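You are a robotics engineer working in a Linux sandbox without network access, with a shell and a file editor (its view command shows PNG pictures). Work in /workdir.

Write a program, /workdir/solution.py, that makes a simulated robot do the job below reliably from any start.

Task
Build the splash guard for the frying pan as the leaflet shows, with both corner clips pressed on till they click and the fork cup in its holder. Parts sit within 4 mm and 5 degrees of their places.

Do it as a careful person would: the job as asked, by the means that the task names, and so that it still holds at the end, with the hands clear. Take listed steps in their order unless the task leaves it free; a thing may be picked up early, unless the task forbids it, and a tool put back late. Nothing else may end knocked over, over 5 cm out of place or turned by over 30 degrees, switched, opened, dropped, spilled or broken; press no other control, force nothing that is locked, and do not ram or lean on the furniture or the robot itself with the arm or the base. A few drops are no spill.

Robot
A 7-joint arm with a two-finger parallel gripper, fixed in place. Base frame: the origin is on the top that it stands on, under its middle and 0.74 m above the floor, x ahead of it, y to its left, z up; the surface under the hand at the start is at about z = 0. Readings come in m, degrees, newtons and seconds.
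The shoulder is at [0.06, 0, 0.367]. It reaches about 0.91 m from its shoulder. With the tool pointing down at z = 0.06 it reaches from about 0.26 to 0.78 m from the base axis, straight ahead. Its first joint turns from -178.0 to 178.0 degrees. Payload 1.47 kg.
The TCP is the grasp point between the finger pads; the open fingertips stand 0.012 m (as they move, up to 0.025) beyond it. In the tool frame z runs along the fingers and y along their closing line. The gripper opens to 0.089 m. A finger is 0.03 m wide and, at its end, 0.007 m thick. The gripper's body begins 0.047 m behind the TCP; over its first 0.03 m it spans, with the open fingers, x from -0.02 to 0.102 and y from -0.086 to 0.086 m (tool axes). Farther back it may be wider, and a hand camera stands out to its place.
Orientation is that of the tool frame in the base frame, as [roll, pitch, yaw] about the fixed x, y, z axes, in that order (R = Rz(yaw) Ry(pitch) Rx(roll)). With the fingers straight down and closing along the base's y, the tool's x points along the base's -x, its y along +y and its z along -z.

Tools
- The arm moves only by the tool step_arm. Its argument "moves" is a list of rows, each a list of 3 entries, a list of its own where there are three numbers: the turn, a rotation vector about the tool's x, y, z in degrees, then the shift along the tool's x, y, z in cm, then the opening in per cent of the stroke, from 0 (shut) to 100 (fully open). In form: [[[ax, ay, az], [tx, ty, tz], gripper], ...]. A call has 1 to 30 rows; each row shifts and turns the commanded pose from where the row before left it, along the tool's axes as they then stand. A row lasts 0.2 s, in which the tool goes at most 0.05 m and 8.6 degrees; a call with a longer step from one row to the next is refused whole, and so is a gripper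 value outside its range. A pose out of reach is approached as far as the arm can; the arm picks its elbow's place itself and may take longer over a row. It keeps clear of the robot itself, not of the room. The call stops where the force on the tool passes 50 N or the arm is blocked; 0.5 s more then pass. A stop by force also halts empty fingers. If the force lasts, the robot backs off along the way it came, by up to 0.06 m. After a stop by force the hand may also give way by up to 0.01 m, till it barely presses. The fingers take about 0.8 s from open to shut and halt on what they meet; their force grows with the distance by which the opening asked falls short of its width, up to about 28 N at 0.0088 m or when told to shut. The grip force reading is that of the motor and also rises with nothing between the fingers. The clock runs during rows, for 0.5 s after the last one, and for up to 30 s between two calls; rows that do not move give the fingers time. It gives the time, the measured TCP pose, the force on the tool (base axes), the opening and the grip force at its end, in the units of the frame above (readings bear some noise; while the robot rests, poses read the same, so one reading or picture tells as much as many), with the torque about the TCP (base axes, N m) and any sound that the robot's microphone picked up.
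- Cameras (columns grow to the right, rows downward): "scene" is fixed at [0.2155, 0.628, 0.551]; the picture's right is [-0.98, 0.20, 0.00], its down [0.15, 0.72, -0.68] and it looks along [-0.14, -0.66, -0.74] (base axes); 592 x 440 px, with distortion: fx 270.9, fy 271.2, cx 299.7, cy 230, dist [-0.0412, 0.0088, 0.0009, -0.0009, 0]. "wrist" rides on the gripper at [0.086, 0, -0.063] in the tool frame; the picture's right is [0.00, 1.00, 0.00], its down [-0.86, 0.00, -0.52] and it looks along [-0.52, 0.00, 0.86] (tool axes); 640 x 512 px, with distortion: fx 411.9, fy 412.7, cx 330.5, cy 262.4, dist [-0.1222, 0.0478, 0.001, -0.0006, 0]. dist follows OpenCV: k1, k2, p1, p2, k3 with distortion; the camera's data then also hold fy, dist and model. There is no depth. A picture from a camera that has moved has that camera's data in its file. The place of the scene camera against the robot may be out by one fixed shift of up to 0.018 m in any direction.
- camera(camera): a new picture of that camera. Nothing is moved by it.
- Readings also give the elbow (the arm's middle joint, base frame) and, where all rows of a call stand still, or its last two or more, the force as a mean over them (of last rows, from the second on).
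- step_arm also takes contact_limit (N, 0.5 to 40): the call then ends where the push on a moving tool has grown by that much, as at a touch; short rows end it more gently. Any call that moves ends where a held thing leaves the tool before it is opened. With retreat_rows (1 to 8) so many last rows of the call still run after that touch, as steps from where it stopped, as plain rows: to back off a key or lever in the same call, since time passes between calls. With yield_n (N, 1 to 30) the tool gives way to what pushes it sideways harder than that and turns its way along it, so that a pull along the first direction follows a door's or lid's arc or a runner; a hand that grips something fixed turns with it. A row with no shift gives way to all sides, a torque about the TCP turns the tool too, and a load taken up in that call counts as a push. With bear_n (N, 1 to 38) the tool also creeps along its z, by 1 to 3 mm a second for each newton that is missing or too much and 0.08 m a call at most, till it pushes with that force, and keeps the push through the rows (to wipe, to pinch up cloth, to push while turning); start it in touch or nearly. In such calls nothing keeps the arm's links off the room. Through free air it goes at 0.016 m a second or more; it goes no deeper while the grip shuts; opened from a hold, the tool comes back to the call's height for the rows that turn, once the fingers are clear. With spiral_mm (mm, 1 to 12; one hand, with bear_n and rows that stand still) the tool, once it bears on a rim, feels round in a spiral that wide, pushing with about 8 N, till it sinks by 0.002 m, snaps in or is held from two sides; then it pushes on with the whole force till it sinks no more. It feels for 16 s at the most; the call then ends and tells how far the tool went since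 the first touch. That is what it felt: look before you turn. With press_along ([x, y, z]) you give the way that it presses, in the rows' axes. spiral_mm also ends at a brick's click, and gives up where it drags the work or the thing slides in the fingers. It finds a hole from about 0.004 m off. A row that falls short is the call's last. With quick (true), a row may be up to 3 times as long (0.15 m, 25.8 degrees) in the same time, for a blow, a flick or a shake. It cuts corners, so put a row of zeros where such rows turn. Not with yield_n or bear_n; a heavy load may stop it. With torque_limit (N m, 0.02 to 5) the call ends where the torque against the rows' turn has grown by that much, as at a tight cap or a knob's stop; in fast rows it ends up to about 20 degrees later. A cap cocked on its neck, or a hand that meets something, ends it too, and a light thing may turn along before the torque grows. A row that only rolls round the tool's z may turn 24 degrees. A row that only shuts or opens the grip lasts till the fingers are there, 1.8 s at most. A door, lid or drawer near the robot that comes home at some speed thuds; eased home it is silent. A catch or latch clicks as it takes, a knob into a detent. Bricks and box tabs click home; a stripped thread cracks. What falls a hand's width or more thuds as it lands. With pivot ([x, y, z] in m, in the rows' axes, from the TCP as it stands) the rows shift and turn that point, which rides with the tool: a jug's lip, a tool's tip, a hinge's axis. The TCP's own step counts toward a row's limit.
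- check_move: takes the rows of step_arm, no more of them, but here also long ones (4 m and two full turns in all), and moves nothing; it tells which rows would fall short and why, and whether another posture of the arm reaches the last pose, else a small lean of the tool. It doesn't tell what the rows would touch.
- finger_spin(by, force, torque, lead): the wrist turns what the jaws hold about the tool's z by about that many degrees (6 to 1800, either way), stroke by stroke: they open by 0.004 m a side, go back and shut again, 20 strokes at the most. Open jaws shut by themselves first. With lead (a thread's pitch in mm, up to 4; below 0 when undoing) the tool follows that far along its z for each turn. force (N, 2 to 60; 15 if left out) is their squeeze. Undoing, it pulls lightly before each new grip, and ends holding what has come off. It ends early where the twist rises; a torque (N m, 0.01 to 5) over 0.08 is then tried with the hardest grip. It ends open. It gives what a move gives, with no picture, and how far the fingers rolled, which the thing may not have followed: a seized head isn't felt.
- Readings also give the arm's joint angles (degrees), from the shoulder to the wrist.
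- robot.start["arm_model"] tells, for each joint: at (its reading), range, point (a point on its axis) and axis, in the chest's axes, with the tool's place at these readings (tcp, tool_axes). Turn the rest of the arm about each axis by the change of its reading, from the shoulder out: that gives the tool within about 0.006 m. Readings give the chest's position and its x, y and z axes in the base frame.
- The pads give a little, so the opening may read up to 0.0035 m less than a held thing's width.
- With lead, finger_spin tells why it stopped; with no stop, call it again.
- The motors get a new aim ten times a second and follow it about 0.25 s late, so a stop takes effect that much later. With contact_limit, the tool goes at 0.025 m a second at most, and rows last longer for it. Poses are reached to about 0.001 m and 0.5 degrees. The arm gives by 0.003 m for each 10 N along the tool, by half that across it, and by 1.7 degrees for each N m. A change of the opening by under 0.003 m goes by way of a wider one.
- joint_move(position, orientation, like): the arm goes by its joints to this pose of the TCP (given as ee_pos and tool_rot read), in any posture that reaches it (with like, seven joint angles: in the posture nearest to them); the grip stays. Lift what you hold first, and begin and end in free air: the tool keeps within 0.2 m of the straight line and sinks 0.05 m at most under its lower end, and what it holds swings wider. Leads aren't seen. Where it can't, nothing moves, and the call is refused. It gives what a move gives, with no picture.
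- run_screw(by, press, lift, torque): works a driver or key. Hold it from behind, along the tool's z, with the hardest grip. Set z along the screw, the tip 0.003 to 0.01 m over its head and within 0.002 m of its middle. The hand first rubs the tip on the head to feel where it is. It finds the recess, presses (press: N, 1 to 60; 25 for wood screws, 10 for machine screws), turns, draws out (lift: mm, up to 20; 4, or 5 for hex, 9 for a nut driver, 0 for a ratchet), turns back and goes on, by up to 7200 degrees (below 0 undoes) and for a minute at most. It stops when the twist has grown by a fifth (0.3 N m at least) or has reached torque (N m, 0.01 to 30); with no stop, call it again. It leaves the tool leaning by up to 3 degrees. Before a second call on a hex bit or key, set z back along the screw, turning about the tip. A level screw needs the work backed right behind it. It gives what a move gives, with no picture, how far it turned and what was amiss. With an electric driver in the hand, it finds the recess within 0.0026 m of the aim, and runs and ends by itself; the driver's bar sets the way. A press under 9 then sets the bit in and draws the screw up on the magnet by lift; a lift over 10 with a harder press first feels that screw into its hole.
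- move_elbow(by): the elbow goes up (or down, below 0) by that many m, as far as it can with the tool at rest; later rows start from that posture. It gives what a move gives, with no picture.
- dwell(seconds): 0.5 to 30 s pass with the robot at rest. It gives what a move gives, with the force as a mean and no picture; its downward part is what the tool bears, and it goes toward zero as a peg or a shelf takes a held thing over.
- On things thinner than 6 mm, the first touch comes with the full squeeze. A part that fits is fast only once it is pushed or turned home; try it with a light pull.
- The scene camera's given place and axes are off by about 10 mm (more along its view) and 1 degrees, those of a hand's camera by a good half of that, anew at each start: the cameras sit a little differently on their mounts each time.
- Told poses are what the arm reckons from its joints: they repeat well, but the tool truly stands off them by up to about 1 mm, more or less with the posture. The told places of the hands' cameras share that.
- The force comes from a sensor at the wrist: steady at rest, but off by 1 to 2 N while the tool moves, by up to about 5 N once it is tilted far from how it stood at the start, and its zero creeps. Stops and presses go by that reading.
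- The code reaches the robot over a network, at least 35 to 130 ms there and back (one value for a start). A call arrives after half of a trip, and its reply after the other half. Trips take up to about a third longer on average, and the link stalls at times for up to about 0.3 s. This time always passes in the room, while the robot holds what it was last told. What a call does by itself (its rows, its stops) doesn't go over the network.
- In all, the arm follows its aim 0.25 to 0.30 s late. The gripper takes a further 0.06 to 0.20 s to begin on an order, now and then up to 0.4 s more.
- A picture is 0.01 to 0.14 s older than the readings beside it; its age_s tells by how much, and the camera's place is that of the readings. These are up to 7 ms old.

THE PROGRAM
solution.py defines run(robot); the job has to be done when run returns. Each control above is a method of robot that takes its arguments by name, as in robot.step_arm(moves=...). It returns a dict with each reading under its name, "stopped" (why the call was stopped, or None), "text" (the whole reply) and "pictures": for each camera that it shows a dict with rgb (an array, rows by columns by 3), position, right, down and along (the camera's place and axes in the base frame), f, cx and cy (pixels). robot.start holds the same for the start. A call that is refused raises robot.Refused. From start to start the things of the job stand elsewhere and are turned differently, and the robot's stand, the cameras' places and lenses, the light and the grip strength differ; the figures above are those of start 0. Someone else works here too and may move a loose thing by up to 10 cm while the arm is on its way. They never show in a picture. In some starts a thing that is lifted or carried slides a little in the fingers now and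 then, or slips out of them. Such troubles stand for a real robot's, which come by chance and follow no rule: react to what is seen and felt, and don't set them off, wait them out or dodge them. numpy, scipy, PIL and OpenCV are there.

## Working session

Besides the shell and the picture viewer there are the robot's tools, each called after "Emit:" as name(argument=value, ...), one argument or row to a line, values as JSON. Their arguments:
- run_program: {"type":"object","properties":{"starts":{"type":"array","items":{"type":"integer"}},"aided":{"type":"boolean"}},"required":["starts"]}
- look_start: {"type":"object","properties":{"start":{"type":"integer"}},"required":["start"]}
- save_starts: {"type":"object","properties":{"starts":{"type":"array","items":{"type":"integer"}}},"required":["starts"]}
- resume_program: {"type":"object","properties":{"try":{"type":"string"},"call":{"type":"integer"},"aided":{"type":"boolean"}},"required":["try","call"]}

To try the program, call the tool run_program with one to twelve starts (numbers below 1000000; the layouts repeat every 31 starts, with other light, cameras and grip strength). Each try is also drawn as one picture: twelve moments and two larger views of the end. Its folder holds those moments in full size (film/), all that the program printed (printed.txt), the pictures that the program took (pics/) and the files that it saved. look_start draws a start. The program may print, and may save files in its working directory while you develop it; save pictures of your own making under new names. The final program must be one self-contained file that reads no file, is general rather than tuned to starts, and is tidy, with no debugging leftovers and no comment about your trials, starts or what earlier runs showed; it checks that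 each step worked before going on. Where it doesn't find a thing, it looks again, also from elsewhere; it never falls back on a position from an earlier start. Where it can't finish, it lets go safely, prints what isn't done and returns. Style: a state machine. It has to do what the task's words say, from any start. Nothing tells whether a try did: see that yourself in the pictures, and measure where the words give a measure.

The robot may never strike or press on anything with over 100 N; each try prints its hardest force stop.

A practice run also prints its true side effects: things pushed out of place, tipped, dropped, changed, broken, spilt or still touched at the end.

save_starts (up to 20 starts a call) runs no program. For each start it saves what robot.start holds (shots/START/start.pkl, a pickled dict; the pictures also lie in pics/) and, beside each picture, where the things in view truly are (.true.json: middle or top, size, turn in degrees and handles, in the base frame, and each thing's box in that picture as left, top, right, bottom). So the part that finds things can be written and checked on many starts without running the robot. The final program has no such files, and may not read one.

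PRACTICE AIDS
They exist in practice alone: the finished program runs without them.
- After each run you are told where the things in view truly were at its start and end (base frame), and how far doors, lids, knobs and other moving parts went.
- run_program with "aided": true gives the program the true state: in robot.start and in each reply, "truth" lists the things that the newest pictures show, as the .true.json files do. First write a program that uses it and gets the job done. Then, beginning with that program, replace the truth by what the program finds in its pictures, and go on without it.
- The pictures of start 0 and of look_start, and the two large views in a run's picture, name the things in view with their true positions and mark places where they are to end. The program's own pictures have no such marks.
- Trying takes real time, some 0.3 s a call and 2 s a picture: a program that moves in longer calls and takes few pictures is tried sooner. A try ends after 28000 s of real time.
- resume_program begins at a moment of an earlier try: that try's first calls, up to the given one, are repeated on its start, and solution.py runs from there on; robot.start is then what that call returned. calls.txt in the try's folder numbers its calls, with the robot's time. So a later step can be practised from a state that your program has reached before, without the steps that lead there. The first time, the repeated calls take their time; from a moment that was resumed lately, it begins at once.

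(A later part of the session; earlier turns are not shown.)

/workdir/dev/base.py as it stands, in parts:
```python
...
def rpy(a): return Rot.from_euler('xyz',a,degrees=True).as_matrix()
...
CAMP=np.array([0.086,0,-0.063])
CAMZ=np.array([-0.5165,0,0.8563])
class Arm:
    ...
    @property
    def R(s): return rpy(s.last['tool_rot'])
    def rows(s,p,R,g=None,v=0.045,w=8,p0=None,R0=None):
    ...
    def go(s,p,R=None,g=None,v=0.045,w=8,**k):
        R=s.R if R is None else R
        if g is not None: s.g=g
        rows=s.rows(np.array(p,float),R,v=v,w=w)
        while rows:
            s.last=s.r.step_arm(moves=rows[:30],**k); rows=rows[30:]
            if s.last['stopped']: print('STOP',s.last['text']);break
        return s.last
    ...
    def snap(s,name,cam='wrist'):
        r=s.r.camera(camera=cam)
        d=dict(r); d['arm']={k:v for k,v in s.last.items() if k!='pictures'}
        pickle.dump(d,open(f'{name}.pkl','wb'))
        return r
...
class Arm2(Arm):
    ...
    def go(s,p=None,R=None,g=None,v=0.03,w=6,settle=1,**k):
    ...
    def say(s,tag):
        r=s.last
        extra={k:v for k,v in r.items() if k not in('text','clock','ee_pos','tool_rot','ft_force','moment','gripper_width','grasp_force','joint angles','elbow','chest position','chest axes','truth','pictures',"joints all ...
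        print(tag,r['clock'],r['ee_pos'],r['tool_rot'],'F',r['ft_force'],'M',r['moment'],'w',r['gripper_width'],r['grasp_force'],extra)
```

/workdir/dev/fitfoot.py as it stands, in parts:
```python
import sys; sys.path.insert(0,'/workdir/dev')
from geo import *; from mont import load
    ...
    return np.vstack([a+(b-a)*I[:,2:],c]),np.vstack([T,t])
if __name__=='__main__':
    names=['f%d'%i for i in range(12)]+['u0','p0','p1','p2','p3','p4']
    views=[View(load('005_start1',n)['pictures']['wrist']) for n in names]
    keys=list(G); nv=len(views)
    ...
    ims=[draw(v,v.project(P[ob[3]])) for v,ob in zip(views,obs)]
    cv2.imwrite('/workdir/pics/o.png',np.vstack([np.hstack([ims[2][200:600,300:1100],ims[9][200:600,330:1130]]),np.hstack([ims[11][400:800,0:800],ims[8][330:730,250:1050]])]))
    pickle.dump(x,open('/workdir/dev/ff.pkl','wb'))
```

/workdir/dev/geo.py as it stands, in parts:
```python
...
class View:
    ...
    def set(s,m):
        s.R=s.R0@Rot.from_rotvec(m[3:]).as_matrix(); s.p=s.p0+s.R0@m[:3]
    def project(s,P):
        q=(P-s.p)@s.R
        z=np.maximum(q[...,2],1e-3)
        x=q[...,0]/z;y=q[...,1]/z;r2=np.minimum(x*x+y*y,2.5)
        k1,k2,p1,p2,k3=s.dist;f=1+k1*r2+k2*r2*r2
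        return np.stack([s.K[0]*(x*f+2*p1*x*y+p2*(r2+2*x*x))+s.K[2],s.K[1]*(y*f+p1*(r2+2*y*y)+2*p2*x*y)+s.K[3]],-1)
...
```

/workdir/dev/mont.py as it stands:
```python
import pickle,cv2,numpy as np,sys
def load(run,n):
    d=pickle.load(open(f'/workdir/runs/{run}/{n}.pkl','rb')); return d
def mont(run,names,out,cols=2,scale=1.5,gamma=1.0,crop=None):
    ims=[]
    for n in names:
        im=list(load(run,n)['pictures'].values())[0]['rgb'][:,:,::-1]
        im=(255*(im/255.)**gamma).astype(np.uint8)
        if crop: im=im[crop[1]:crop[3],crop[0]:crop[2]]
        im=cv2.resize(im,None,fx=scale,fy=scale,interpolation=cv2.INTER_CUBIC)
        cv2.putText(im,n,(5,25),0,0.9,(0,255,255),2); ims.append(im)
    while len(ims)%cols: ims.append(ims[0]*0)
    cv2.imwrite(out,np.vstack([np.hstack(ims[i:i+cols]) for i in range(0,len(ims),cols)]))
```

View /workdir/pics/m0.png

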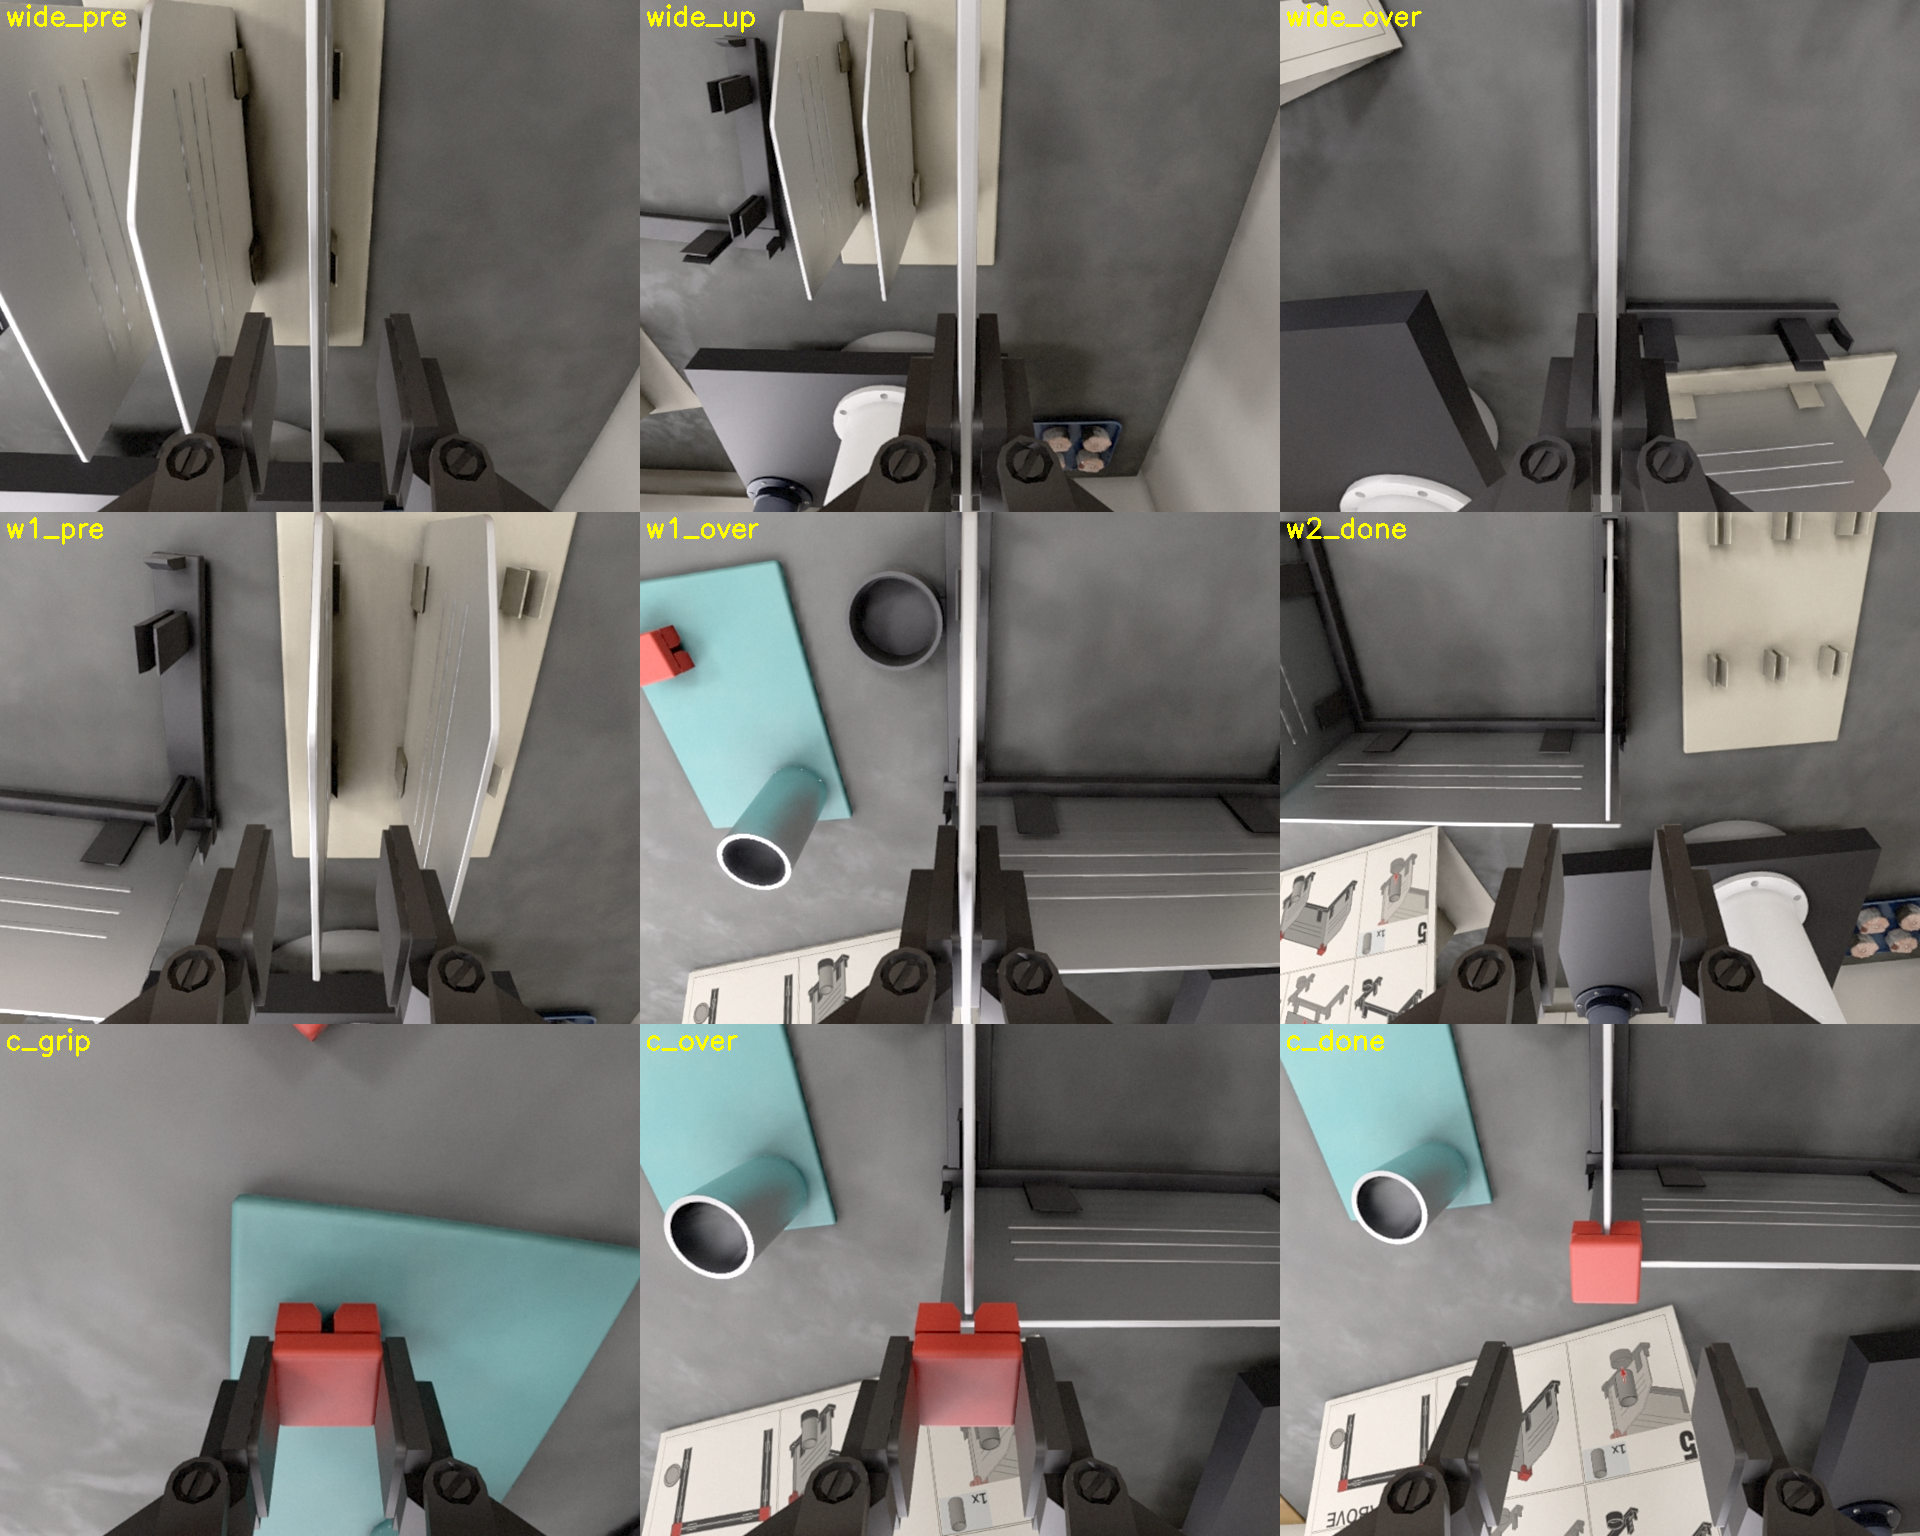

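View /workdir/runs/007_start1/film.png

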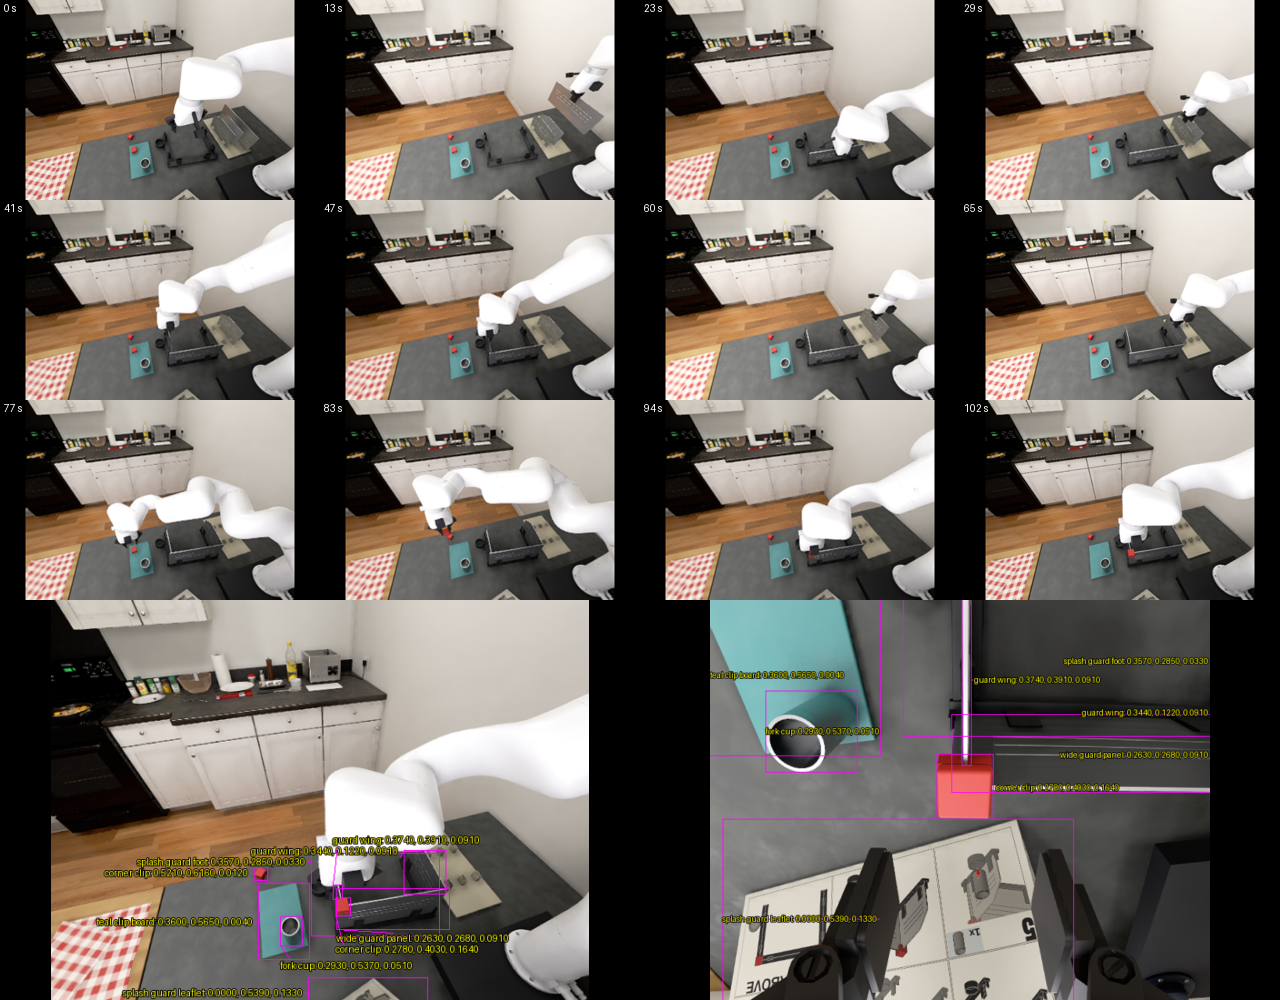

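```bash
cd /workdir; cat > dev/m1.py <<'E'
import sys; sys.path.insert(0,'/workdir/dev')
from geo import *; from mont import load
np.set_printoptions(precision=1,suppress=True,linewidth=200)
M=np.array([-0.01,2.56,-4.92,0,0.38,-0.34])*np.r_[[.001]*3,[np.pi/180]*3]
def V(run,n,cam='wrist'):
    d=load(run,n); v=View(d['pictures'][cam]); v.set(M if cam=='wrist' else M*0); v.arm=d['arm']; return v
def ray(v,uv):
    K=np.array([[v.K[0],0,v.K[2]],[0,v.K[1],v.K[3]],[0,0,1]])
    q=cv2.undistortPoints(np.array(uv,float).reshape(-1,1,2),K,v.dist).reshape(-1,2)
    return np.c_[q,np.ones(len(q))]@v.R.T
def plane(v,o,a,b,ra,rb,res=0.00025,gamma=.6,tick=40):
    A,B=np.meshgrid(np.arange(*ra,res),np.arange(*rb,res))
    P=np.array(o)+A[...,None]*np.array(a)+B[...,None]*np.array(b)
    uv=v.project(P).astype(np.float32)
    im=cv2.remap(v.rgb[:,:,::-1],uv[...,0],uv[...,1],cv2.INTER_CUBIC); im=(255*(im/255.)**gamma).astype(np.uint8)
    for i in range(0,im.shape[0],tick): im[i,::4]=(0,0,255); cv2.putText(im,'%d'%round(B[i,0]*1000),(2,i+12),0,0.4,(0,255,255))
    for j in range(0,im.shape[1],tick): im[::4,j]=(0,0,255); cv2.putText(im,'%d'%round(A[0,j]*1000),(j+2,24),0,0.35,(0,255,255))
    return im
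if __name__=='__main__':
    ims=[]
    for run,n in (('005_start1','f0'),('007_start1','c_pre'),('007_start1','w2_done'),('006_start1','g0')):
        v=V(run,n); R=rpy(v.arm['tool_rot']); p=np.array(v.arm['ee_pos'])+[.00105,0,0]
        ims.append(plane(v,p+R[:,0]*0.015,R[:,1],-R[:,2],(-.07,.07),(-.03,.04),res=0.0002,tick=50)); print(v.arm['gripper_width'])
    a=np.vstack([np.hstack(ims[:2]),np.hstack(ims[2:])])
    v=V('005_start1','p0')
    b=plane(v,[.367,.027,0],[1,0,0],[0,.03,-1],(-.14,.14),(-.17,.01),res=0.0004,tick=25)
    v=V('007_start1','w2_done')
    c=plane(v,[0,0,.1],[0,1,0],[1,0,0],(-.28,.28),(-.16,.2),res=0.0008,tick=50)
    cv2.imwrite('/workdir/pics/o.png',np.vstack([a,np.hstack([b[:450,:700],c[:450,:700]])]))
E
python3 dev/m1.py; python3 -c "
import pickle
print({tuple(pickle.load(open(f'/workdir/shots/{s}/start.pkl','rb'))['chest position']) for s in range(31)})"
```

```text
0.0887
0.0527
0.0269
0.0887
{(0.0, -0.0002, 0.367), (0.0001, -0.0, 0.3669), (-0.0001, 0.0, 0.3671), (-0.0001, 0.0, 0.367), (0.0001, 0.0001, 0.3671), (-0.0001, 0.0001, 0.3669), (0.0002, -0.0001, 0.3672), (0.0002, -0.0, 0.3671), (-0.0, 0.0, 0.367), (0.0001, 0.0002, 0.3669), (-0.0001, 0.0002, 0.3671), (-0.0002, -0.0001, 0.367), (-0.0001, 0.0, 0.3669), (0.0001, 0.0001, 0.367), (-0.0, 0.0, 0.3669), (-0.0002, -0.0, 0.3668), (0.0, 0.0001, 0.3671), (0.0, -0.0001, 0.3669), (0.0002, -0.0, 0.3669), (-0.0001, -0.0001, 0.3669), (0.0001, -0.0002, 0.3668), (-0.0001, -0.0002, 0.367), (-0.0002, 0.0001, 0.367), (0.0001, -0.0001, 0.3671)}
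```

View /workdir/pics/o.png

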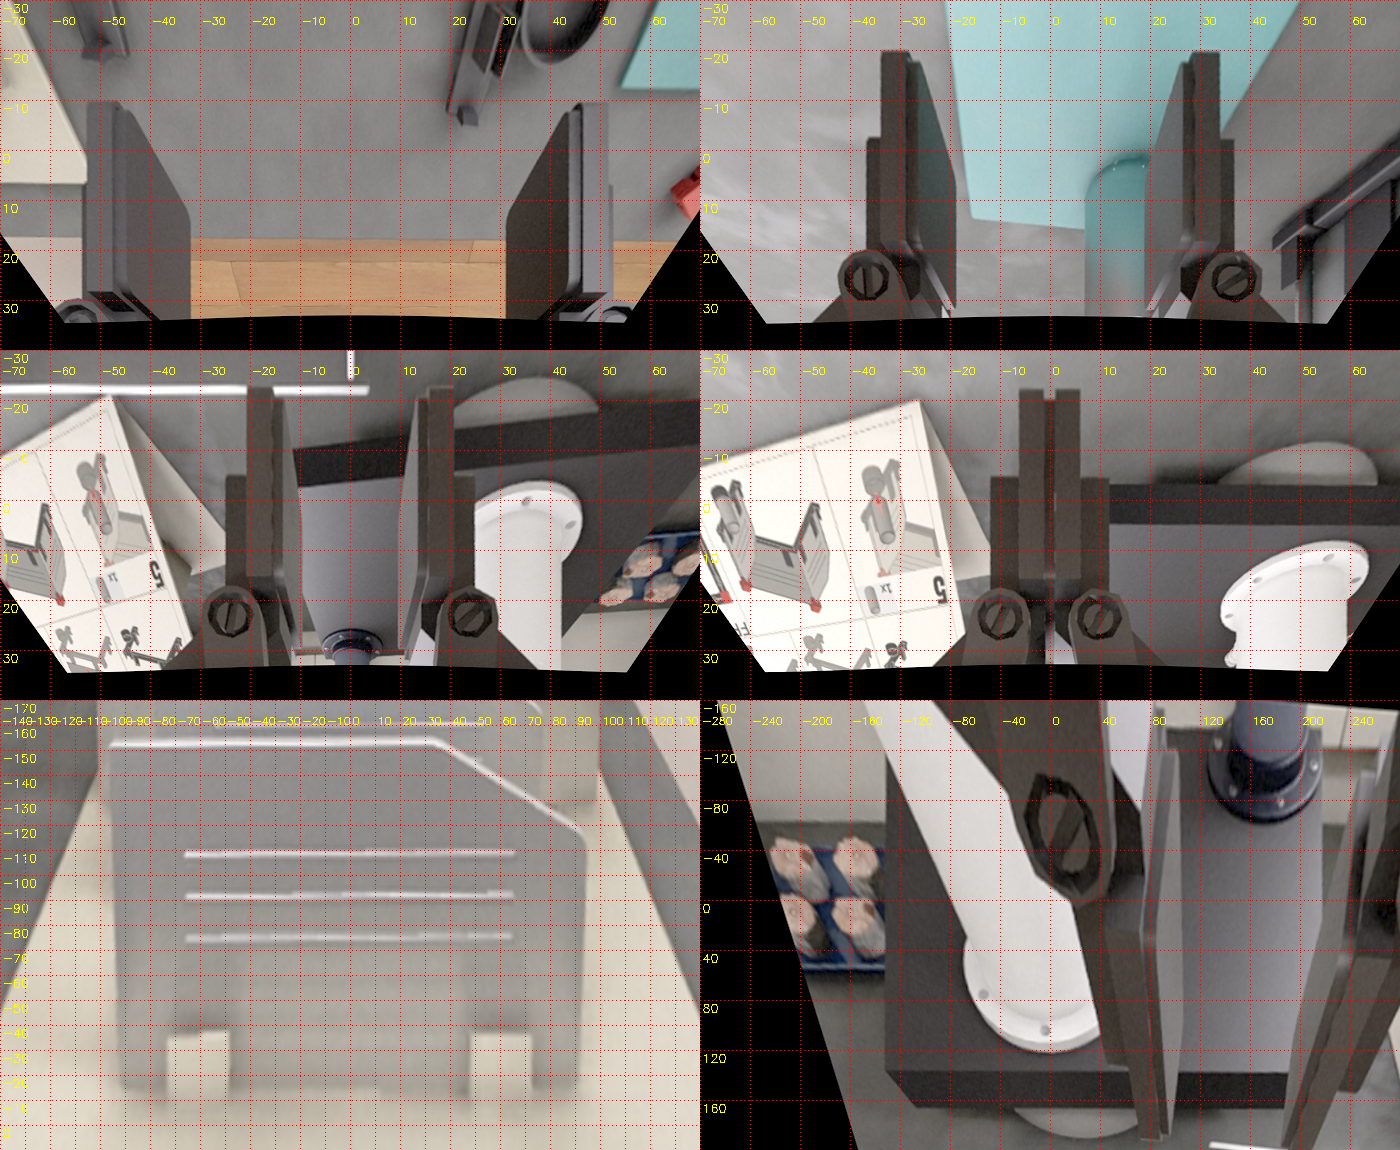

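```bash
mkdir -p /workdir/src; cd /workdir; cat > src/a_geometry.py <<'E'
"""Builds the splash guard: wide panel, two wings, two corner clips, fork cup.

Things are found by fitting edge models of them to wrist-camera pictures, grasps are
chosen with a model of the arm and of what stands round it, and a state machine runs the
leaflet's steps, checking each one before the next.  Units: m, degrees, newtons.
"""
import itertools

import cv2
import numpy as np
from scipy.spatial import ConvexHull
from scipy.spatial.transform import Rotation

UP = np.array([0.0, 0.0, 1.0])


# ------------------------------------------------------------------------------ geometry

def turn(x=0.0, y=0.0, z=0.0):
    """The rotation matrix of a rotation vector in degrees."""
    return cv2.Rodrigues(np.radians([float(x), float(y), float(z)]))[0]


def turn_of(matrix):
    """The rotation vector of a rotation matrix, in degrees."""
    return Rotation.from_matrix(matrix).as_rotvec(degrees=True)


def wrap(angle, period=360.0):
    return (angle + period / 2) % period - period / 2


def length(vector):
    return np.linalg.norm(vector, axis=-1)


def bearing(vector):
    return np.degrees(np.arctan2(vector[1], vector[0]))


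def angle_between(a, b):
    return np.degrees(np.arccos(np.clip(a @ b / length(a) / length(b), -1, 1)))


class Pose:
    """A place p and axes R; a * b is b given in a's frame, a(points) carries points out of it."""

    def __init__(self, p=(0, 0, 0), R=None):
        self.p = np.array(p, float)
        self.R = np.eye(3) if R is None else R

    def __mul__(self, other):
        return Pose(self.p + self.R @ other.p, self.R @ other.R)

    def __call__(self, points):
        return np.asarray(points) @ self.R.T + self.p

    def local(self, points):
        return (np.asarray(points) - self.p) @ self.R

    def inverse(self):
        return Pose(-self.p @ self.R, self.R.T)

    def shifted(self, by):
        return Pose(self.p + by, self.R)

    def at_height(self, z):
        return Pose([self.p[0], self.p[1], z], self.R)

    @property
    def yaw(self):
        return bearing(self.R[:, 0])

    @property
    def tilt(self):
        return angle_between(self.R[:, 2], UP)


def level(x, y, z, yaw):
    return Pose([x, y, z], turn(z=yaw))


def pointing_down(heading, pitch=0.0):
    """Tool axes with the fingers down and the camera facing along heading; a positive
    pitch lifts the camera and turns it towards the ground."""
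    return turn(z=heading) @ np.diag([-1.0, 1.0, -1.0]) @ turn(y=pitch)
E
cat > dev/kin0.py <<'E'
class Chain:
    def __init__(self, start):
        model = start["arm_model"]
        chest = Pose(start["chest position"], np.array(start["chest axes"]).T)
        self.zero = np.array(model["at"])
        self.low, self.high = np.array(model["range"]).T
        self.points = chest(model["point"])
        self.axes = np.array(model["axis"]) @ chest.R.T
        self.axes /= length(self.axes)[:, None]
        self.tool = chest * Pose(model["tcp"], np.array(model["tool_axes"]).T)
        self.shoulder = self.points[0]
    def forward(self, joints):
        moved, points, axes = Pose(), [], []
        for point, axis, change in zip(self.points, self.axes, joints - self.zero):
            points.append(moved(point)); axes.append(moved.R @ axis)
            R = turn(*(axis * change))
            moved = moved * Pose(point - R @ point, R)
        return moved * self.tool, np.array(points), np.array(axes)
    def solve(self, goal, seed):
        joints, free = np.array(seed, float), [0, 1, 3, 4, 5, 6]
        for _ in range(30):
            tool, points, axes = self.forward(joints)
            error = np.r_[goal.p - tool.p, 0.3 * cv2.Rodrigues(goal.R @ tool.R.T)[0].ravel()]
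            if length(error) < 3e-4:
                joints[[0,4, 6]] = wrap(joints[[0,4, 6]])
                return joints
            J = np.hstack([np.cross(axes, tool.p - points), 0.3 * axes])[free].T
            step = np.degrees(np.linalg.solve(J.T @ J + 1e-4 * np.eye(6), J.T @ error))
            joints[free] += step / max(1.0, np.abs(step).max() / 20)
        return None
    def posture(self, goal):
        wrist=goal([0,0,-0.247]); az=bearing(wrist-self.shoulder)
        for sw in (0,25,-25,50,-50):
            q=self.solve(goal,[az-sw,15,sw,110,0,55,wrap(180+az-bearing(goal.R[:,1])+90)])
            if q is not None and (q>self.low+3).all() and (q<self.high-3).all() and q[3]>28: return q
E
cat > dev/e5.py <<'E'
def save(robot,a,name,cam='wrist'):
    r=robot.camera(camera=cam); d=dict(r); d['arm']={k:v for k,v in a.last.items() if k not in('pictures','truth')}
    pic=dict(d['pictures'][cam]); d['pictures']={cam:pic}
    pickle.dump(d,open(f'{name}.pkl','wb')); return r
def run(robot):
    a=Arm2(robot); ch=Chain(robot.start); T={}
    def see(name,cam='wrist'):
        r=save(robot,a,name,cam); T.clear()
        for t in r['truth']: T.setdefault(t['name'],[]).append(t)
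    def jm(p,R):
        q=ch.posture(Pose(p,R))
        if q is None: print('no ik',p); return False
        try: a.jm(p,R,like=q)
        except robot.Refused as e: print('refused',e); return False
        if np.abs(np.array(a.last['joint angles'])-q).max()>8: print('posture',np.round(q),a.last['joint angles'])
        return True
    def look(name,t,d,h,pitch):
        R=pointing_down(h,pitch); p=np.array(t)-R@CAMZ*d-R@CAMP
        if jm(p,R): a.last=robot.dwell(seconds=.5); see(name)
    def ev(tag):
        r=a.last
        print(tag,r['clock'],'z%.4f'%r['ee_pos'][2],'w',r['gripper_width'],'Fz',r['ft_force'][2],r.get('heard',''),(r['stopped'] or '')[:70])
    a.go([*a.p[:2],.36])
    look('s0',[.33,.26,0],.48,180,10)
    f=T['splash guard foot'][0]; c=np.array(f['centre'])
    look('s1',c,.42,100,0); look('s2',[.32,.62,0],.48,130,10); look('s3',[.28,.6,0],.48,200,0)
    look('s4',c,.42,270,0); look('s5',c,.42,0,10); look('s6',[.34,-.07,.08],.40,270,0); look('s7',[.34,-.07,.08],.40,180,0)
    see('s8','scene')
    def foot():
        look('foot',[.33,.26,0],.48,180,10); f=T['splash guard foot'][0]
        return level(*f['centre'][:2],0,f['yaw']-90)*Pose([-.0925,-.0277,0])
    def best(p,hs):
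        az=bearing(np.array(p)-ch.shoulder); return sorted(hs,key=lambda h:abs(wrap(h-az-180)))[0]
    for i in range(3):
        look('rack%d'%i,[.34,-.07,.08],.40,180,0)
        t=T['wide guard panel'][0] if i==0 else min(T['guard wing'],key=lambda t:t['centre'][1])
        p=np.array(t['centre']); h=best(p,[t['yaw'],t['yaw']+180])
        jm([*p[:2],.345],pointing_down(h)); a.go([*p[:2],.2],g=35); see('pre%d'%i); a.go([*p[:2],.138],contact_limit=5)
        a.go(g=0); ev('grip%d'%i); a.go([*p[:2],.345]); ev('up'); see('up%d'%i)
        if i==0: F=level(*f['centre'][:2],0,f['yaw']-90)*Pose([-.0925,-.0277,0])
        q=F([0,0,0] if i==0 else [.0965,.135*(1 if i==1 else -1),0])
        h2=best(q,[F.yaw+90,F.yaw-90]) if i==0 else F.yaw+180+h-t['yaw']
        if not jm([*q[:2],.345],pointing_down(h2)): return
        ev('carried'); a.go(q+[0,0,.212]); ev('over'); see('over%d'%i)
        if a.last['gripper_width']<.001: see('lost','scene'); return
        a.go(q+[0,0,.14],contact_limit=5); ev('seat'); a.go(g=30); a.go(q+[0,0,.345]); see('done%d'%i)
    for i in range(3):
        name='corner clip' if i<2 else 'fork cup'
        look('items%d'%i,[.36,.5,0],.55,180,10)
        c=[t for t in T.get(name,[]) if t['centre'][2]<.1 and t['tilt']<20 and length(np.array(t['centre'][:2])-[.06,0])<.70]
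        if not c: print('none',name); continue
        t=c[0]; p=np.array(t['centre']); h=best(p,t['yaw']+np.arange(4)*90) if i<2 else best(p,np.arange(12)*30)
        if not jm([*p[:2],.3],pointing_down(h)): continue
        a.go(p+[0,0,.11],g=60 if i<2 else 85); see('ipre%d'%i)
        t2=min(T[name],key=lambda t:length(np.array(t['centre'])-p))
        if length(np.array(t2['centre'])-p)>.003: print('MOVED',t,t2)
        a.go(p+[0,0,.027],contact_limit=5); a.go(g=0); ev('grip '+name)
        if a.last['gripper_width']<.02: a.go([*p[:2],.3],g=100); continue
        a.go([*p[:2],.3]); ev('up'); see('iup%d'%i)
        q=F([0,.135*(1-2*i),0] if i<2 else [.1354,.1791,0])
        if not jm([*q[:2],.3],pointing_down(best(q,F.yaw+np.arange(4)*90) if i<2 else F.yaw-90)): return
        ev('carried'); a.go(q+[0,0,.215 if i<2 else .115]); ev('over'); see('iover%d'%i)
        if a.last['gripper_width']<.001: see('lost','scene'); return
        a.go(q+[0,0,.186 if i<2 else .066],contact_limit=10); ev('seat'); a.go(g=60 if i<2 else 70); a.go(q+[0,0,.3]); see('idone%d'%i)
E
cat src/a_geometry.py dev/base.py dev/kin0.py dev/e5.py > solution.py; df -h /workdir | tail -1
```

```text
/dev/vda        252G  1.6G   80G   2% /
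```

Emit:
run_program(
  starts=[0,2,3,4,5,6],
  aided=true,
)

```text
start 0: the program ran to its end; ended at 96 s after 71 calls; force stops 0; side effects: none; picture: runs/008_start0/film.png
truly, at the start (base frame, m): splash guard foot middle [0.35, 0.228, 0.033], turned 90.0 degrees; wide guard panel middle [0.383, -0.115, 0.083], turned 2.0 degrees; guard wing middle [0.38, -0.06, 0.083], turned -178.0 degrees; guard wing middle [0.378, -0.005, 0.083], turned -178.0 degrees; fork cup middle [0.514, 0.417, 0.043], turned -136.0 degrees; corner clip middle [0.425, 0.476, 0.02], turned 83.0 degrees; corner clip middle [0.219, 0.468, 0.012], turned -19.0 degrees; slotted panel board middle [0.381, -0.063, 0.019], turned 92.0 degrees
truly, at the end (base frame, m): splash guard foot middle [0.35, 0.228, 0.033], turned 90.0 degrees; wide guard panel middle [0.258, 0.201, 0.091], turned 90.0 degrees; guard wing middle [0.355, 0.336, 0.091], turned 180.0 degrees; guard wing middle [0.385, -0.006, 0.083], turned -178.0 degrees; fork cup middle [0.514, 0.417, 0.043], turned -136.0 degrees; corner clip middle [0.425, 0.476, 0.02], turned 83.0 degrees; corner clip middle [0.219, 0.468, 0.012], turned -19.0 degrees; slotted panel board middle [0.38, -0.057, 0.019], turned 92.0 degrees
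no ik [0.43215503 0.6553799  0.348024  ]
grip0 39.9 z0.1381 w 0.0031 Fz -0.1  
up 42.1 z0.3450 w 0.0028 Fz -1.4  
carried 44.3 z0.3452 w 0.0028 Fz -1.0  
over 46.2 z0.2116 w 0.0028 Fz -1.3  
seat 50.0 z0.1461 w 0.0028 Fz 1.0  stopped in row 4: the force on the tool changed by as much as was aske
grip1 65.8 z0.1376 w 0.0028 Fz 0.1  
up 68.0 z0.3457 w 0.0028 Fz -0.7  
carried 70.3 z0.3446 w 0.0028 Fz -0.9  
over 72.1 z0.2115 w 0.0028 Fz -0.9  
seat 75.8 z0.1454 w 0.0028 Fz 1.7  stopped in row 4: the force on the tool changed by as much as was aske
grip2 91.0 z0.1381 w 0.0028 Fz 0.1  
up 93.0 z0.3073 w 0.0 Fz 1.2  stopped in row 8: the held thing left the tool; the commanded pose is 
carried 94.2 z0.3456 w 0.0 Fz -0.4  
over 96.0 z0.2117 w 0.0 Fz -0.1

start 2: the program ran to its end; ended at 73 s after 54 calls; force stops 0; side effects: none; picture: runs/008_start2/film.png
truly, at the start (base frame, m): splash guard foot middle [0.312, 0.227, 0.033], turned 80.0 degrees; wide guard panel middle [0.299, -0.129, 0.083], turned -3.0 degrees; guard wing middle [0.301, -0.074, 0.083], turned 177.0 degrees; guard wing middle [0.304, -0.019, 0.083], turned 177.0 degrees; fork cup middle [0.192, 0.587, 0.043], turned -41.0 degrees; corner clip middle [0.34, 0.632, 0.012], turned -160.0 degrees; corner clip middle [0.43, 0.669, 0.012], turned 155.0 degrees; teal clip board middle [0.337, 0.516, 0.004], turned 91.0 degrees
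truly, at the end (base frame, m): splash guard foot middle [0.312, 0.227, 0.033], turned 80.0 degrees; wide guard panel middle [0.217, 0.216, 0.091], turned 80.0 degrees; guard wing middle [0.3, -0.077, 0.083], turned 177.0 degrees; guard wing middle [0.304, -0.017, 0.083], turned 177.0 degrees; fork cup middle [0.192, 0.587, 0.043], turned -41.0 degrees; corner clip middle [0.34, 0.632, 0.012], turned -160.0 degrees; corner clip middle [0.43, 0.669, 0.012], turned 155.0 degrees; teal clip board middle [0.337, 0.516, 0.004], turned 91.0 degrees; splash guard leaflet middle [-0.037, 0.483, 0.133], turned 104.0 degrees
no ik [0.43215503 0.6553799  0.348024  ]
grip0 39.9 z0.1381 w 0.0032 Fz 0.2  
up 42.1 z0.3449 w 0.0029 Fz -1.3  
carried 44.6 z0.3449 w 0.0029 Fz -1.3  
over 46.4 z0.2116 w 0.0029 Fz -1.2  
seat 50.1 z0.1463 w 0.0032 Fz -1.2  stopped in row 4: the force on the tool changed by as much as was aske
grip1 65.2 z0.1374 w 0.0032 Fz 0.2  
up 67.1 z0.2866 w 0.0 Fz -0.8  stopped in row 7: the held thing left the tool; the commanded pose is 
carried 70.2 z0.3450 w 0.0 Fz -0.2  
over 72.8 z0.2119 w 0.0 Fz 0.0

start 3: the program ran to its end; ended at 105 s after 71 calls; force stops 0; side effects: none; picture: runs/008_start3/film.png
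truly, at the start (base frame, m): splash guard foot middle [0.264, 0.189, 0.033], turned 92.0 degrees; wide guard panel middle [0.274, -0.183, 0.083], turned 3.0 degrees; guard wing middle [0.271, -0.128, 0.083], turned -177.0 degrees; guard wing middle [0.269, -0.073, 0.083], turned -177.0 degrees; fork cup middle [0.427, 0.48, 0.043], turned 38.0 degrees; corner clip middle [0.105, 0.367, 0.012], turned -148.0 degrees; corner clip middle [0.412, 0.373, 0.012], turned 107.0 degrees; slotted panel board middle [0.271, -0.131, 0.019], turned 93.0 degrees
truly, at the end (base frame, m): splash guard foot middle [0.264, 0.189, 0.033], turned 92.0 degrees; wide guard panel middle [0.173, 0.158, 0.091], turned 92.0 degrees; guard wing middle [0.264, 0.297, 0.091], turned -178.0 degrees; guard wing middle [0.27, -0.074, 0.083], turned -177.0 degrees; fork cup middle [0.427, 0.48, 0.043], turned 38.0 degrees; corner clip middle [0.105, 0.367, 0.012], turned -148.0 degrees; corner clip middle [0.412, 0.373, 0.012], turned 107.0 degrees; slotted panel board middle [0.271, -0.125, 0.019], turned 93.0 degrees
no ik [0.43215503 0.6553799  0.348024  ]
grip0 41.8 z0.1376 w 0.0032 Fz 0.8  
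up 44.1 z0.3446 w 0.0028 Fz -0.7  
carried 47.0 z0.3447 w 0.0028 Fz -0.6  
over 48.9 z0.2122 w 0.0028 Fz -0.4  
seat 53.0 z0.1457 w 0.0028 Fz 2.0  stopped in row 4: the force on the tool changed by as much as was aske
grip1 69.9 z0.1378 w 0.0028 Fz 0.9  
up 72.2 z0.3450 w 0.0028 Fz 0.0  
carried 75.0 z0.3450 w 0.0028 Fz 0.0  
over 76.9 z0.2117 w 0.0028 Fz -0.2  
seat 80.7 z0.1525 w 0.0028 Fz 0.5  stopped in row 3: the force on the tool changed by as much as was aske
grip2 98.8 z0.1376 w 0.0028 Fz 0.7  
up 100.8 z0.2991 w 0.0 Fz 3.6  stopped in row 7: the held thing left the tool; the commanded pose is 
carried 102.5 z0.3453 w 0.0 Fz 0.6  
over 104.5 z0.2120 w 0.0 Fz 0.6

start 4: the program ran to its end; ended at 47 s after 37 calls; force stops 0; side effects: none; picture: runs/008_start4/film.png
truly, at the start (base frame, m): splash guard foot middle [0.367, 0.282, 0.033], turned 92.0 degrees; wide guard panel middle [0.344, -0.08, 0.083], turned -5.0 degrees; guard wing middle [0.349, -0.026, 0.083], turned 175.0 degrees; guard wing middle [0.354, 0.029, 0.083], turned 175.0 degrees; fork cup middle [0.286, 0.578, 0.051], turned -12.0 degrees; corner clip middle [0.36, 0.726, 0.012], turned -10.0 degrees; corner clip middle [0.516, 0.413, 0.012], turned 77.0 degrees; slotted panel board middle [0.348, -0.028, 0.019], turned 85.0 degrees
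truly, at the end (base frame, m): splash guard foot middle [0.367, 0.282, 0.033], turned 92.0 degrees; wide guard panel middle [0.344, -0.08, 0.083], turned -5.0 degrees; guard wing middle [0.349, -0.025, 0.083], turned 175.0 degrees; guard wing middle [0.354, 0.03, 0.083], turned 175.0 degrees; fork cup middle [0.286, 0.578, 0.051], turned -12.0 degrees; corner clip middle [0.36, 0.726, 0.012], turned -10.0 degrees; corner clip middle [0.516, 0.413, 0.012], turned 77.0 degrees; slotted panel board middle [0.349, -0.027, 0.019], turned 85.0 degrees; teal clip board middle [0.377, 0.559, 0.004], turned 94.0 degrees; splash guard leaflet middle [-0.027, 0.501, 0.133], turned 100.0 degrees
no ik [0.43215503 0.6553799  0.348024  ]
grip0 40.9 z0.1380 w 0.0033 Fz -0.1  
up 42.9 z0.3088 w 0.0 Fz 3.6  stopped in row 8: the held thing left the tool; the commanded pose is 
carried 45.2 z0.3454 w 0.0 Fz -0.4  
over 47.0 z0.2115 w 0.0 Fz -0.1

start 5: the program ran to its end; ended at 191 s after 125 calls; force stops 0; side effects: none; picture: runs/008_start5/film.png
truly, at the start (base frame, m): splash guard foot middle [0.296, 0.322, 0.033], turned 91.0 degrees; wide guard panel middle [0.323, -0.032, 0.083], turned 3.0 degrees; guard wing middle [0.32, 0.023, 0.083], turned -177.0 degrees; guard wing middle [0.316, 0.078, 0.083], turned -177.0 degrees; fork cup middle [0.385, 0.608, 0.051], turned -130.0 degrees; corner clip middle [0.163, 0.638, 0.012], turned 111.0 degrees; corner clip middle [0.471, 0.462, 0.012], turned -121.0 degrees; slotted panel board middle [0.32, 0.02, 0.019], turned 93.0 degrees; teal clip board middle [0.324, 0.603, 0.004], turned 91.0 degrees
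truly, at the end (base frame, m): splash guard foot middle [0.296, 0.322, 0.033], turned 91.0 degrees; wide guard panel middle [0.205, 0.294, 0.091], turned 91.0 degrees; guard wing middle [0.299, 0.429, 0.091], turned -179.0 degrees; guard wing middle [0.303, 0.159, 0.091], turned -179.0 degrees; fork cup middle [0.337, 0.474, 0.053], turned -99.0 degrees; corner clip middle [0.203, 0.429, 0.164], turned 91.0 degrees; corner clip middle [0.206, 0.159, 0.164], turned -89.0 degrees; teal clip board middle [0.324, 0.603, 0.004], turned 91.0 degrees
no ik [0.43215503 0.6553799  0.348024  ]
grip0 40.6 z0.1375 w 0.0032 Fz 0.2  
up 42.8 z0.3451 w 0.0028 Fz -1.5  
carried 45.3 z0.3442 w 0.0028 Fz -1.3  
over 47.2 z0.2117 w 0.0028 Fz -1.4  
seat 51.0 z0.1455 w 0.0028 Fz -0.4  stopped in row 4: the force on the tool changed by as much as was aske
grip1 68.3 z0.1382 w 0.0032 Fz 0.4  
up 70.5 z0.3451 w 0.0028 Fz -0.8  
carried 72.8 z0.3446 w 0.0028 Fz -0.7  
over 74.8 z0.2117 w 0.0028 Fz -0.4  
seat 78.7 z0.1462 w 0.0028 Fz 0.5  stopped in row 4: the force on the tool changed by as much as was aske
grip2 95.1 z0.1380 w 0.0028 Fz 0.2  
up 97.6 z0.3454 w 0.0028 Fz -0.7  
carried 99.8 z0.3453 w 0.0028 Fz -0.7  
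over 101.6 z0.2118 w 0.0028 Fz -0.5  
seat 105.5 z0.1460 w 0.0028 Fz 0.4  stopped in row 4: the force on the tool changed by as much as was aske
grip corner clip 123.5 z0.0390 w 0.03 Fz 0.6  
up 126.2 z0.2997 w 0.03 Fz 0.2  
carried 128.2 z0.2996 w 0.03 Fz 0.1  
over 129.8 z0.2154 w 0.03 Fz -0.3  
seat 132.1 z0.1908 w 0.03 Fz 0.8 snap stopped in row 2: the force on the tool changed by as much as was aske
grip corner clip 149.6 z0.0395 w 0.03 Fz 0.2  
up 153.0 z0.2993 w 0.03 Fz 0.0  
carried 155.8 z0.2994 w 0.03 Fz -0.1  
over 157.2 z0.2143 w 0.03 Fz -0.1  
seat 159.4 z0.1913 w 0.03 Fz 1.2 snap stopped in row 2: the force on the tool changed by as much as was aske
grip fork cup 178.0 z0.0787 w 0.0472 Fz 0.4  
up 180.4 z0.3002 w 0.0472 Fz -0.6  
carried 182.5 z0.3008 w 0.0472 Fz -0.4  
over 184.8 z0.1152 w 0.0472 Fz -0.6  
seat 187.4 z0.0841 w 0.0472 Fz 0.5  stopped in row 2: the force on the tool changed by as much as was aske

start 6: the program crashed; ended at 2 s after 2 calls; force stops 0; side effects: none; picture: runs/008_start6/film.png
truly, at the start (base frame, m): splash guard foot middle [0.248, 0.272, 0.033], turned -85.0 degrees; wide guard panel middle [0.304, -0.091, 0.083], turned -2.0 degrees; guard wing middle [0.306, -0.036, 0.083], turned 178.0 degrees; guard wing middle [0.308, 0.019, 0.083], turned 178.0 degrees; fork cup middle [0.137, 0.676, 0.043], turned -89.0 degrees; corner clip middle [0.324, 0.766, 0.012], turned 18.0 degrees; corner clip middle [0.45, 0.374, 0.012], turned -25.0 degrees; slotted panel board middle [0.306, -0.039, 0.019], turned 88.0 degrees
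truly, at the end (base frame, m): splash guard foot middle [0.248, 0.272, 0.033], turned -85.0 degrees; wide guard panel middle [0.304, -0.091, 0.083], turned -2.0 degrees; guard wing middle [0.306, -0.036, 0.083], turned 178.0 degrees; guard wing middle [0.308, 0.019, 0.083], turned 178.0 degrees; fork cup middle [0.137, 0.676, 0.043], turned -89.0 degrees; corner clip middle [0.324, 0.766, 0.012], turned 18.0 degrees; corner clip middle [0.45, 0.374, 0.012], turned -25.0 degrees; slotted panel board middle [0.306, -0.039, 0.019], turned 88.0 degrees
refused it found no way there; nothing moved
Traceback (most recent call last):
  File "solution.py", line 213, in run
    f=T['splash guard foot'][0]; c=np.array(f['centre'])
      ~^^^^^^^^^^^^^^^^^^^^^
KeyError: 'splash guard foot'
```

```bash
cd /workdir; python3 - <<'E'
import pickle
for s in range(31):
    d=pickle.load(open(f'shots/{s}/start.pkl','rb')); print(s,d['ee_pos'],d['joint angles'],d['elbow'])
E
tail -12 runs/008_start0/calls.txt; python3 -c "
import sys; sys.path.insert(0,'dev')
from mont import *
import cv2,numpy as np
mont('008_start0',['pre2','up2','lost'][:2],'pics/m0.png',cols=2,scale=.75,gamma=0.7)
mont('008_start4',['pre0','up0'],'pics/m1.png',cols=2,scale=.75,gamma=0.7)
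mont('008_start3',['up1','over1'],'pics/m2.png',cols=2,scale=.75,gamma=0.7)
mont('008_start5',['iover2','idone2'],'pics/m3.png',cols=2,scale=.75,gamma=0.7)
a=[cv2.imread(f'pics/m{i}.png') for i in range(4)]
cv2.imwrite('pics/o.png',np.vstack([np.hstack(a[:2]),np.hstack(a[2:])]))
"
```

```text
0 [0.4433, 0.1321, 0.3399] [95.0, -34.8, -63.9, 126.2, -32.2, 73.6, -134.0] [0.12, -0.143, 0.6209]
1 [0.3139, 0.3347, 0.313] [46.5, -8.5, 6.1, 128.5, 1.0, 60.0, -127.9] [0.0622, 0.0101, 0.665]
2 [0.4003, 0.344, 0.2473] [38.9, 8.1, 6.7, 121.0, -1.2, 50.9, -133.7] [0.129, 0.063, 0.65]
3 [0.4564, 0.0754, 0.2892] [88.3, -33.3, -69.6, 132.2, -34.5, 65.2, -141.6] [0.1049, -0.1471, 0.622]
4 [0.4115, 0.2117, 0.3229] [55.3, -11.8, -22.9, 129.2, -5.1, 61.9, -144.5] [0.07, -0.0218, 0.664]
5 [0.441, 0.3016, 0.3142] [29.3, 3.8, 9.3, 114.7, -0.7, 61.5, -141.1] [0.118, 0.0421, 0.6558]
6 [0.5217, 0.1149, 0.2512] [-61.3, 37.2, 85.1, 119.8, -42.2, 63.8, -135.6] [0.1929, -0.134, 0.5978]
7 [0.2093, 0.4497, 0.3164] [64.8, 1.5, 6.9, 117.0, -0.2, 61.5, -108.1] [0.08, 0.057, 0.659]
8 [0.1093, 0.4132, 0.2521] [77.6, -4.5, 5.6, 135.2, 0.5, 49.2, -97.2] [0.0609, 0.0291, 0.6632]
9 [0.4515, 0.1011, 0.276] [90.6, -28.9, -70.4, 133.7, -31.4, 60.8, -140.9] [0.1108, -0.1249, 0.6321]
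10 [0.4282, 0.0813, 0.351] [87.4, -44.0, -58.6, 129.2, -37.2, 80.1, -134.7] [0.096, -0.1861, 0.597]
11 [0.116, 0.4703, 0.284] [78.1, 3.5, 5.2, 120.3, -0.4, 56.4, -96.5] [0.0699, 0.0689, 0.656]
12 [0.4424, 0.2988, 0.3062] [28.8, 4.2, 9.5, 115.6, -0.8, 60.3, -141.3] [0.1201, 0.043, 0.6549]
13 [0.4596, -0.0552, 0.282] [-95.9, -52.5, 73.0, 130.8, 51.2, 77.2, 132.0] [0.133, 0.2169, 0.5579]
14 [0.1628, 0.4126, 0.2489] [70.0, -2.5, 6.0, 133.5, 0.4, 48.9, -104.2] [0.0679, 0.039, 0.6619]
15 [0.401, 0.1279, 0.3427] [72.8, -30.8, -44.7, 134.2, -22.5, 70.4, -139.5] [0.0599, -0.1241, 0.638]
16 [0.2567, 0.4261, 0.2664] [59.1, 3.9, 6.3, 122.8, -0.6, 53.2, -114.4] [0.0921, 0.0648, 0.6559]
17 [0.3826, 0.0828, 0.3571] [69.7, -41.3, -43.6, 136.7, -27.8, 77.4, -139.3] [0.037, -0.1669, 0.6121]
18 [0.1198, 0.4871, 0.3421] [77.2, 3.5, 5.9, 110.3, -0.3, 66.3, -96.8] [0.07, 0.0702, 0.6559]
19 [0.1189, 0.4171, 0.303] [75.5, -7.6, 6.2, 129.3, 1.0, 58.3, -98.8] [0.058, 0.0141, 0.6639]
20 [0.0446, 0.4442, 0.2662] [86.3, -0.5, 5.7, 128.1, 0.1, 52.4, -88.0] [0.058, 0.0499, 0.66]
21 [0.2389, 0.3835, 0.3528] [58.3, -9.8, 6.3, 123.2, 1.2, 66.6, -116.0] [0.0561, 0.004, 0.665]
22 [0.4592, -0.0585, 0.3428] [-96.0, -52.1, 65.8, 124.4, 46.3, 85.4, 133.0] [0.1311, 0.212, 0.5641]
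23 [0.5344, 0.0007, 0.2531] [-76.0, 43.1, 88.4, 119.4, -47.6, 67.8, -145.9] [0.1589, -0.1829, 0.5801]
24 [0.3359, 0.1574, 0.3237] [55.8, -32.7, -22.8, 145.0, -13.3, 66.2, -138.2] [0.0111, -0.109, 0.6402]
25 [0.4346, 0.2533, 0.2481] [22.0, 2.5, 12.2, 127.9, -0.8, 49.7, -145.4] [0.115, 0.034, 0.6581]
26 [0.3348, 0.1332, 0.3209] [57.1, -36.8, -27.0, 146.9, -17.1, 67.7, -138.4] [0.005, -0.1289, 0.6299]
27 [0.456, 0.0792, 0.2855] [88.6, -32.3, -70.0, 132.6, -33.9, 64.0, -141.7] [0.1061, -0.1421, 0.6241]
28 [0.5006, 0.108, 0.2617] [-69.0, 30.5, 90.2, 124.4, -35.6, 61.1, -139.7] [0.1621, -0.1199, 0.6201]
29 [0.4608, 0.0421, 0.2625] [86.6, -33.8, -74.4, 134.6, -37.6, 61.5, -144.6] [0.1021, -0.1541, 0.618]
30 [0.2227, 0.4436, 0.2684] [63.8, 4.3, 6.2, 121.9, -0.6, 53.8, -109.6] [0.088, 0.0688, 0.655]
60 82.9 s camera
61 84.1 s joint_move
62 85.9 s step_arm
63 86.0 s camera
64 89.3 s step_arm
65 91.0 s step_arm
66 93.0 s step_arm
67 93.1 s camera
68 94.2 s joint_move
69 96.0 s step_arm
70 96.1 s camera
71 96.2 s camera
```

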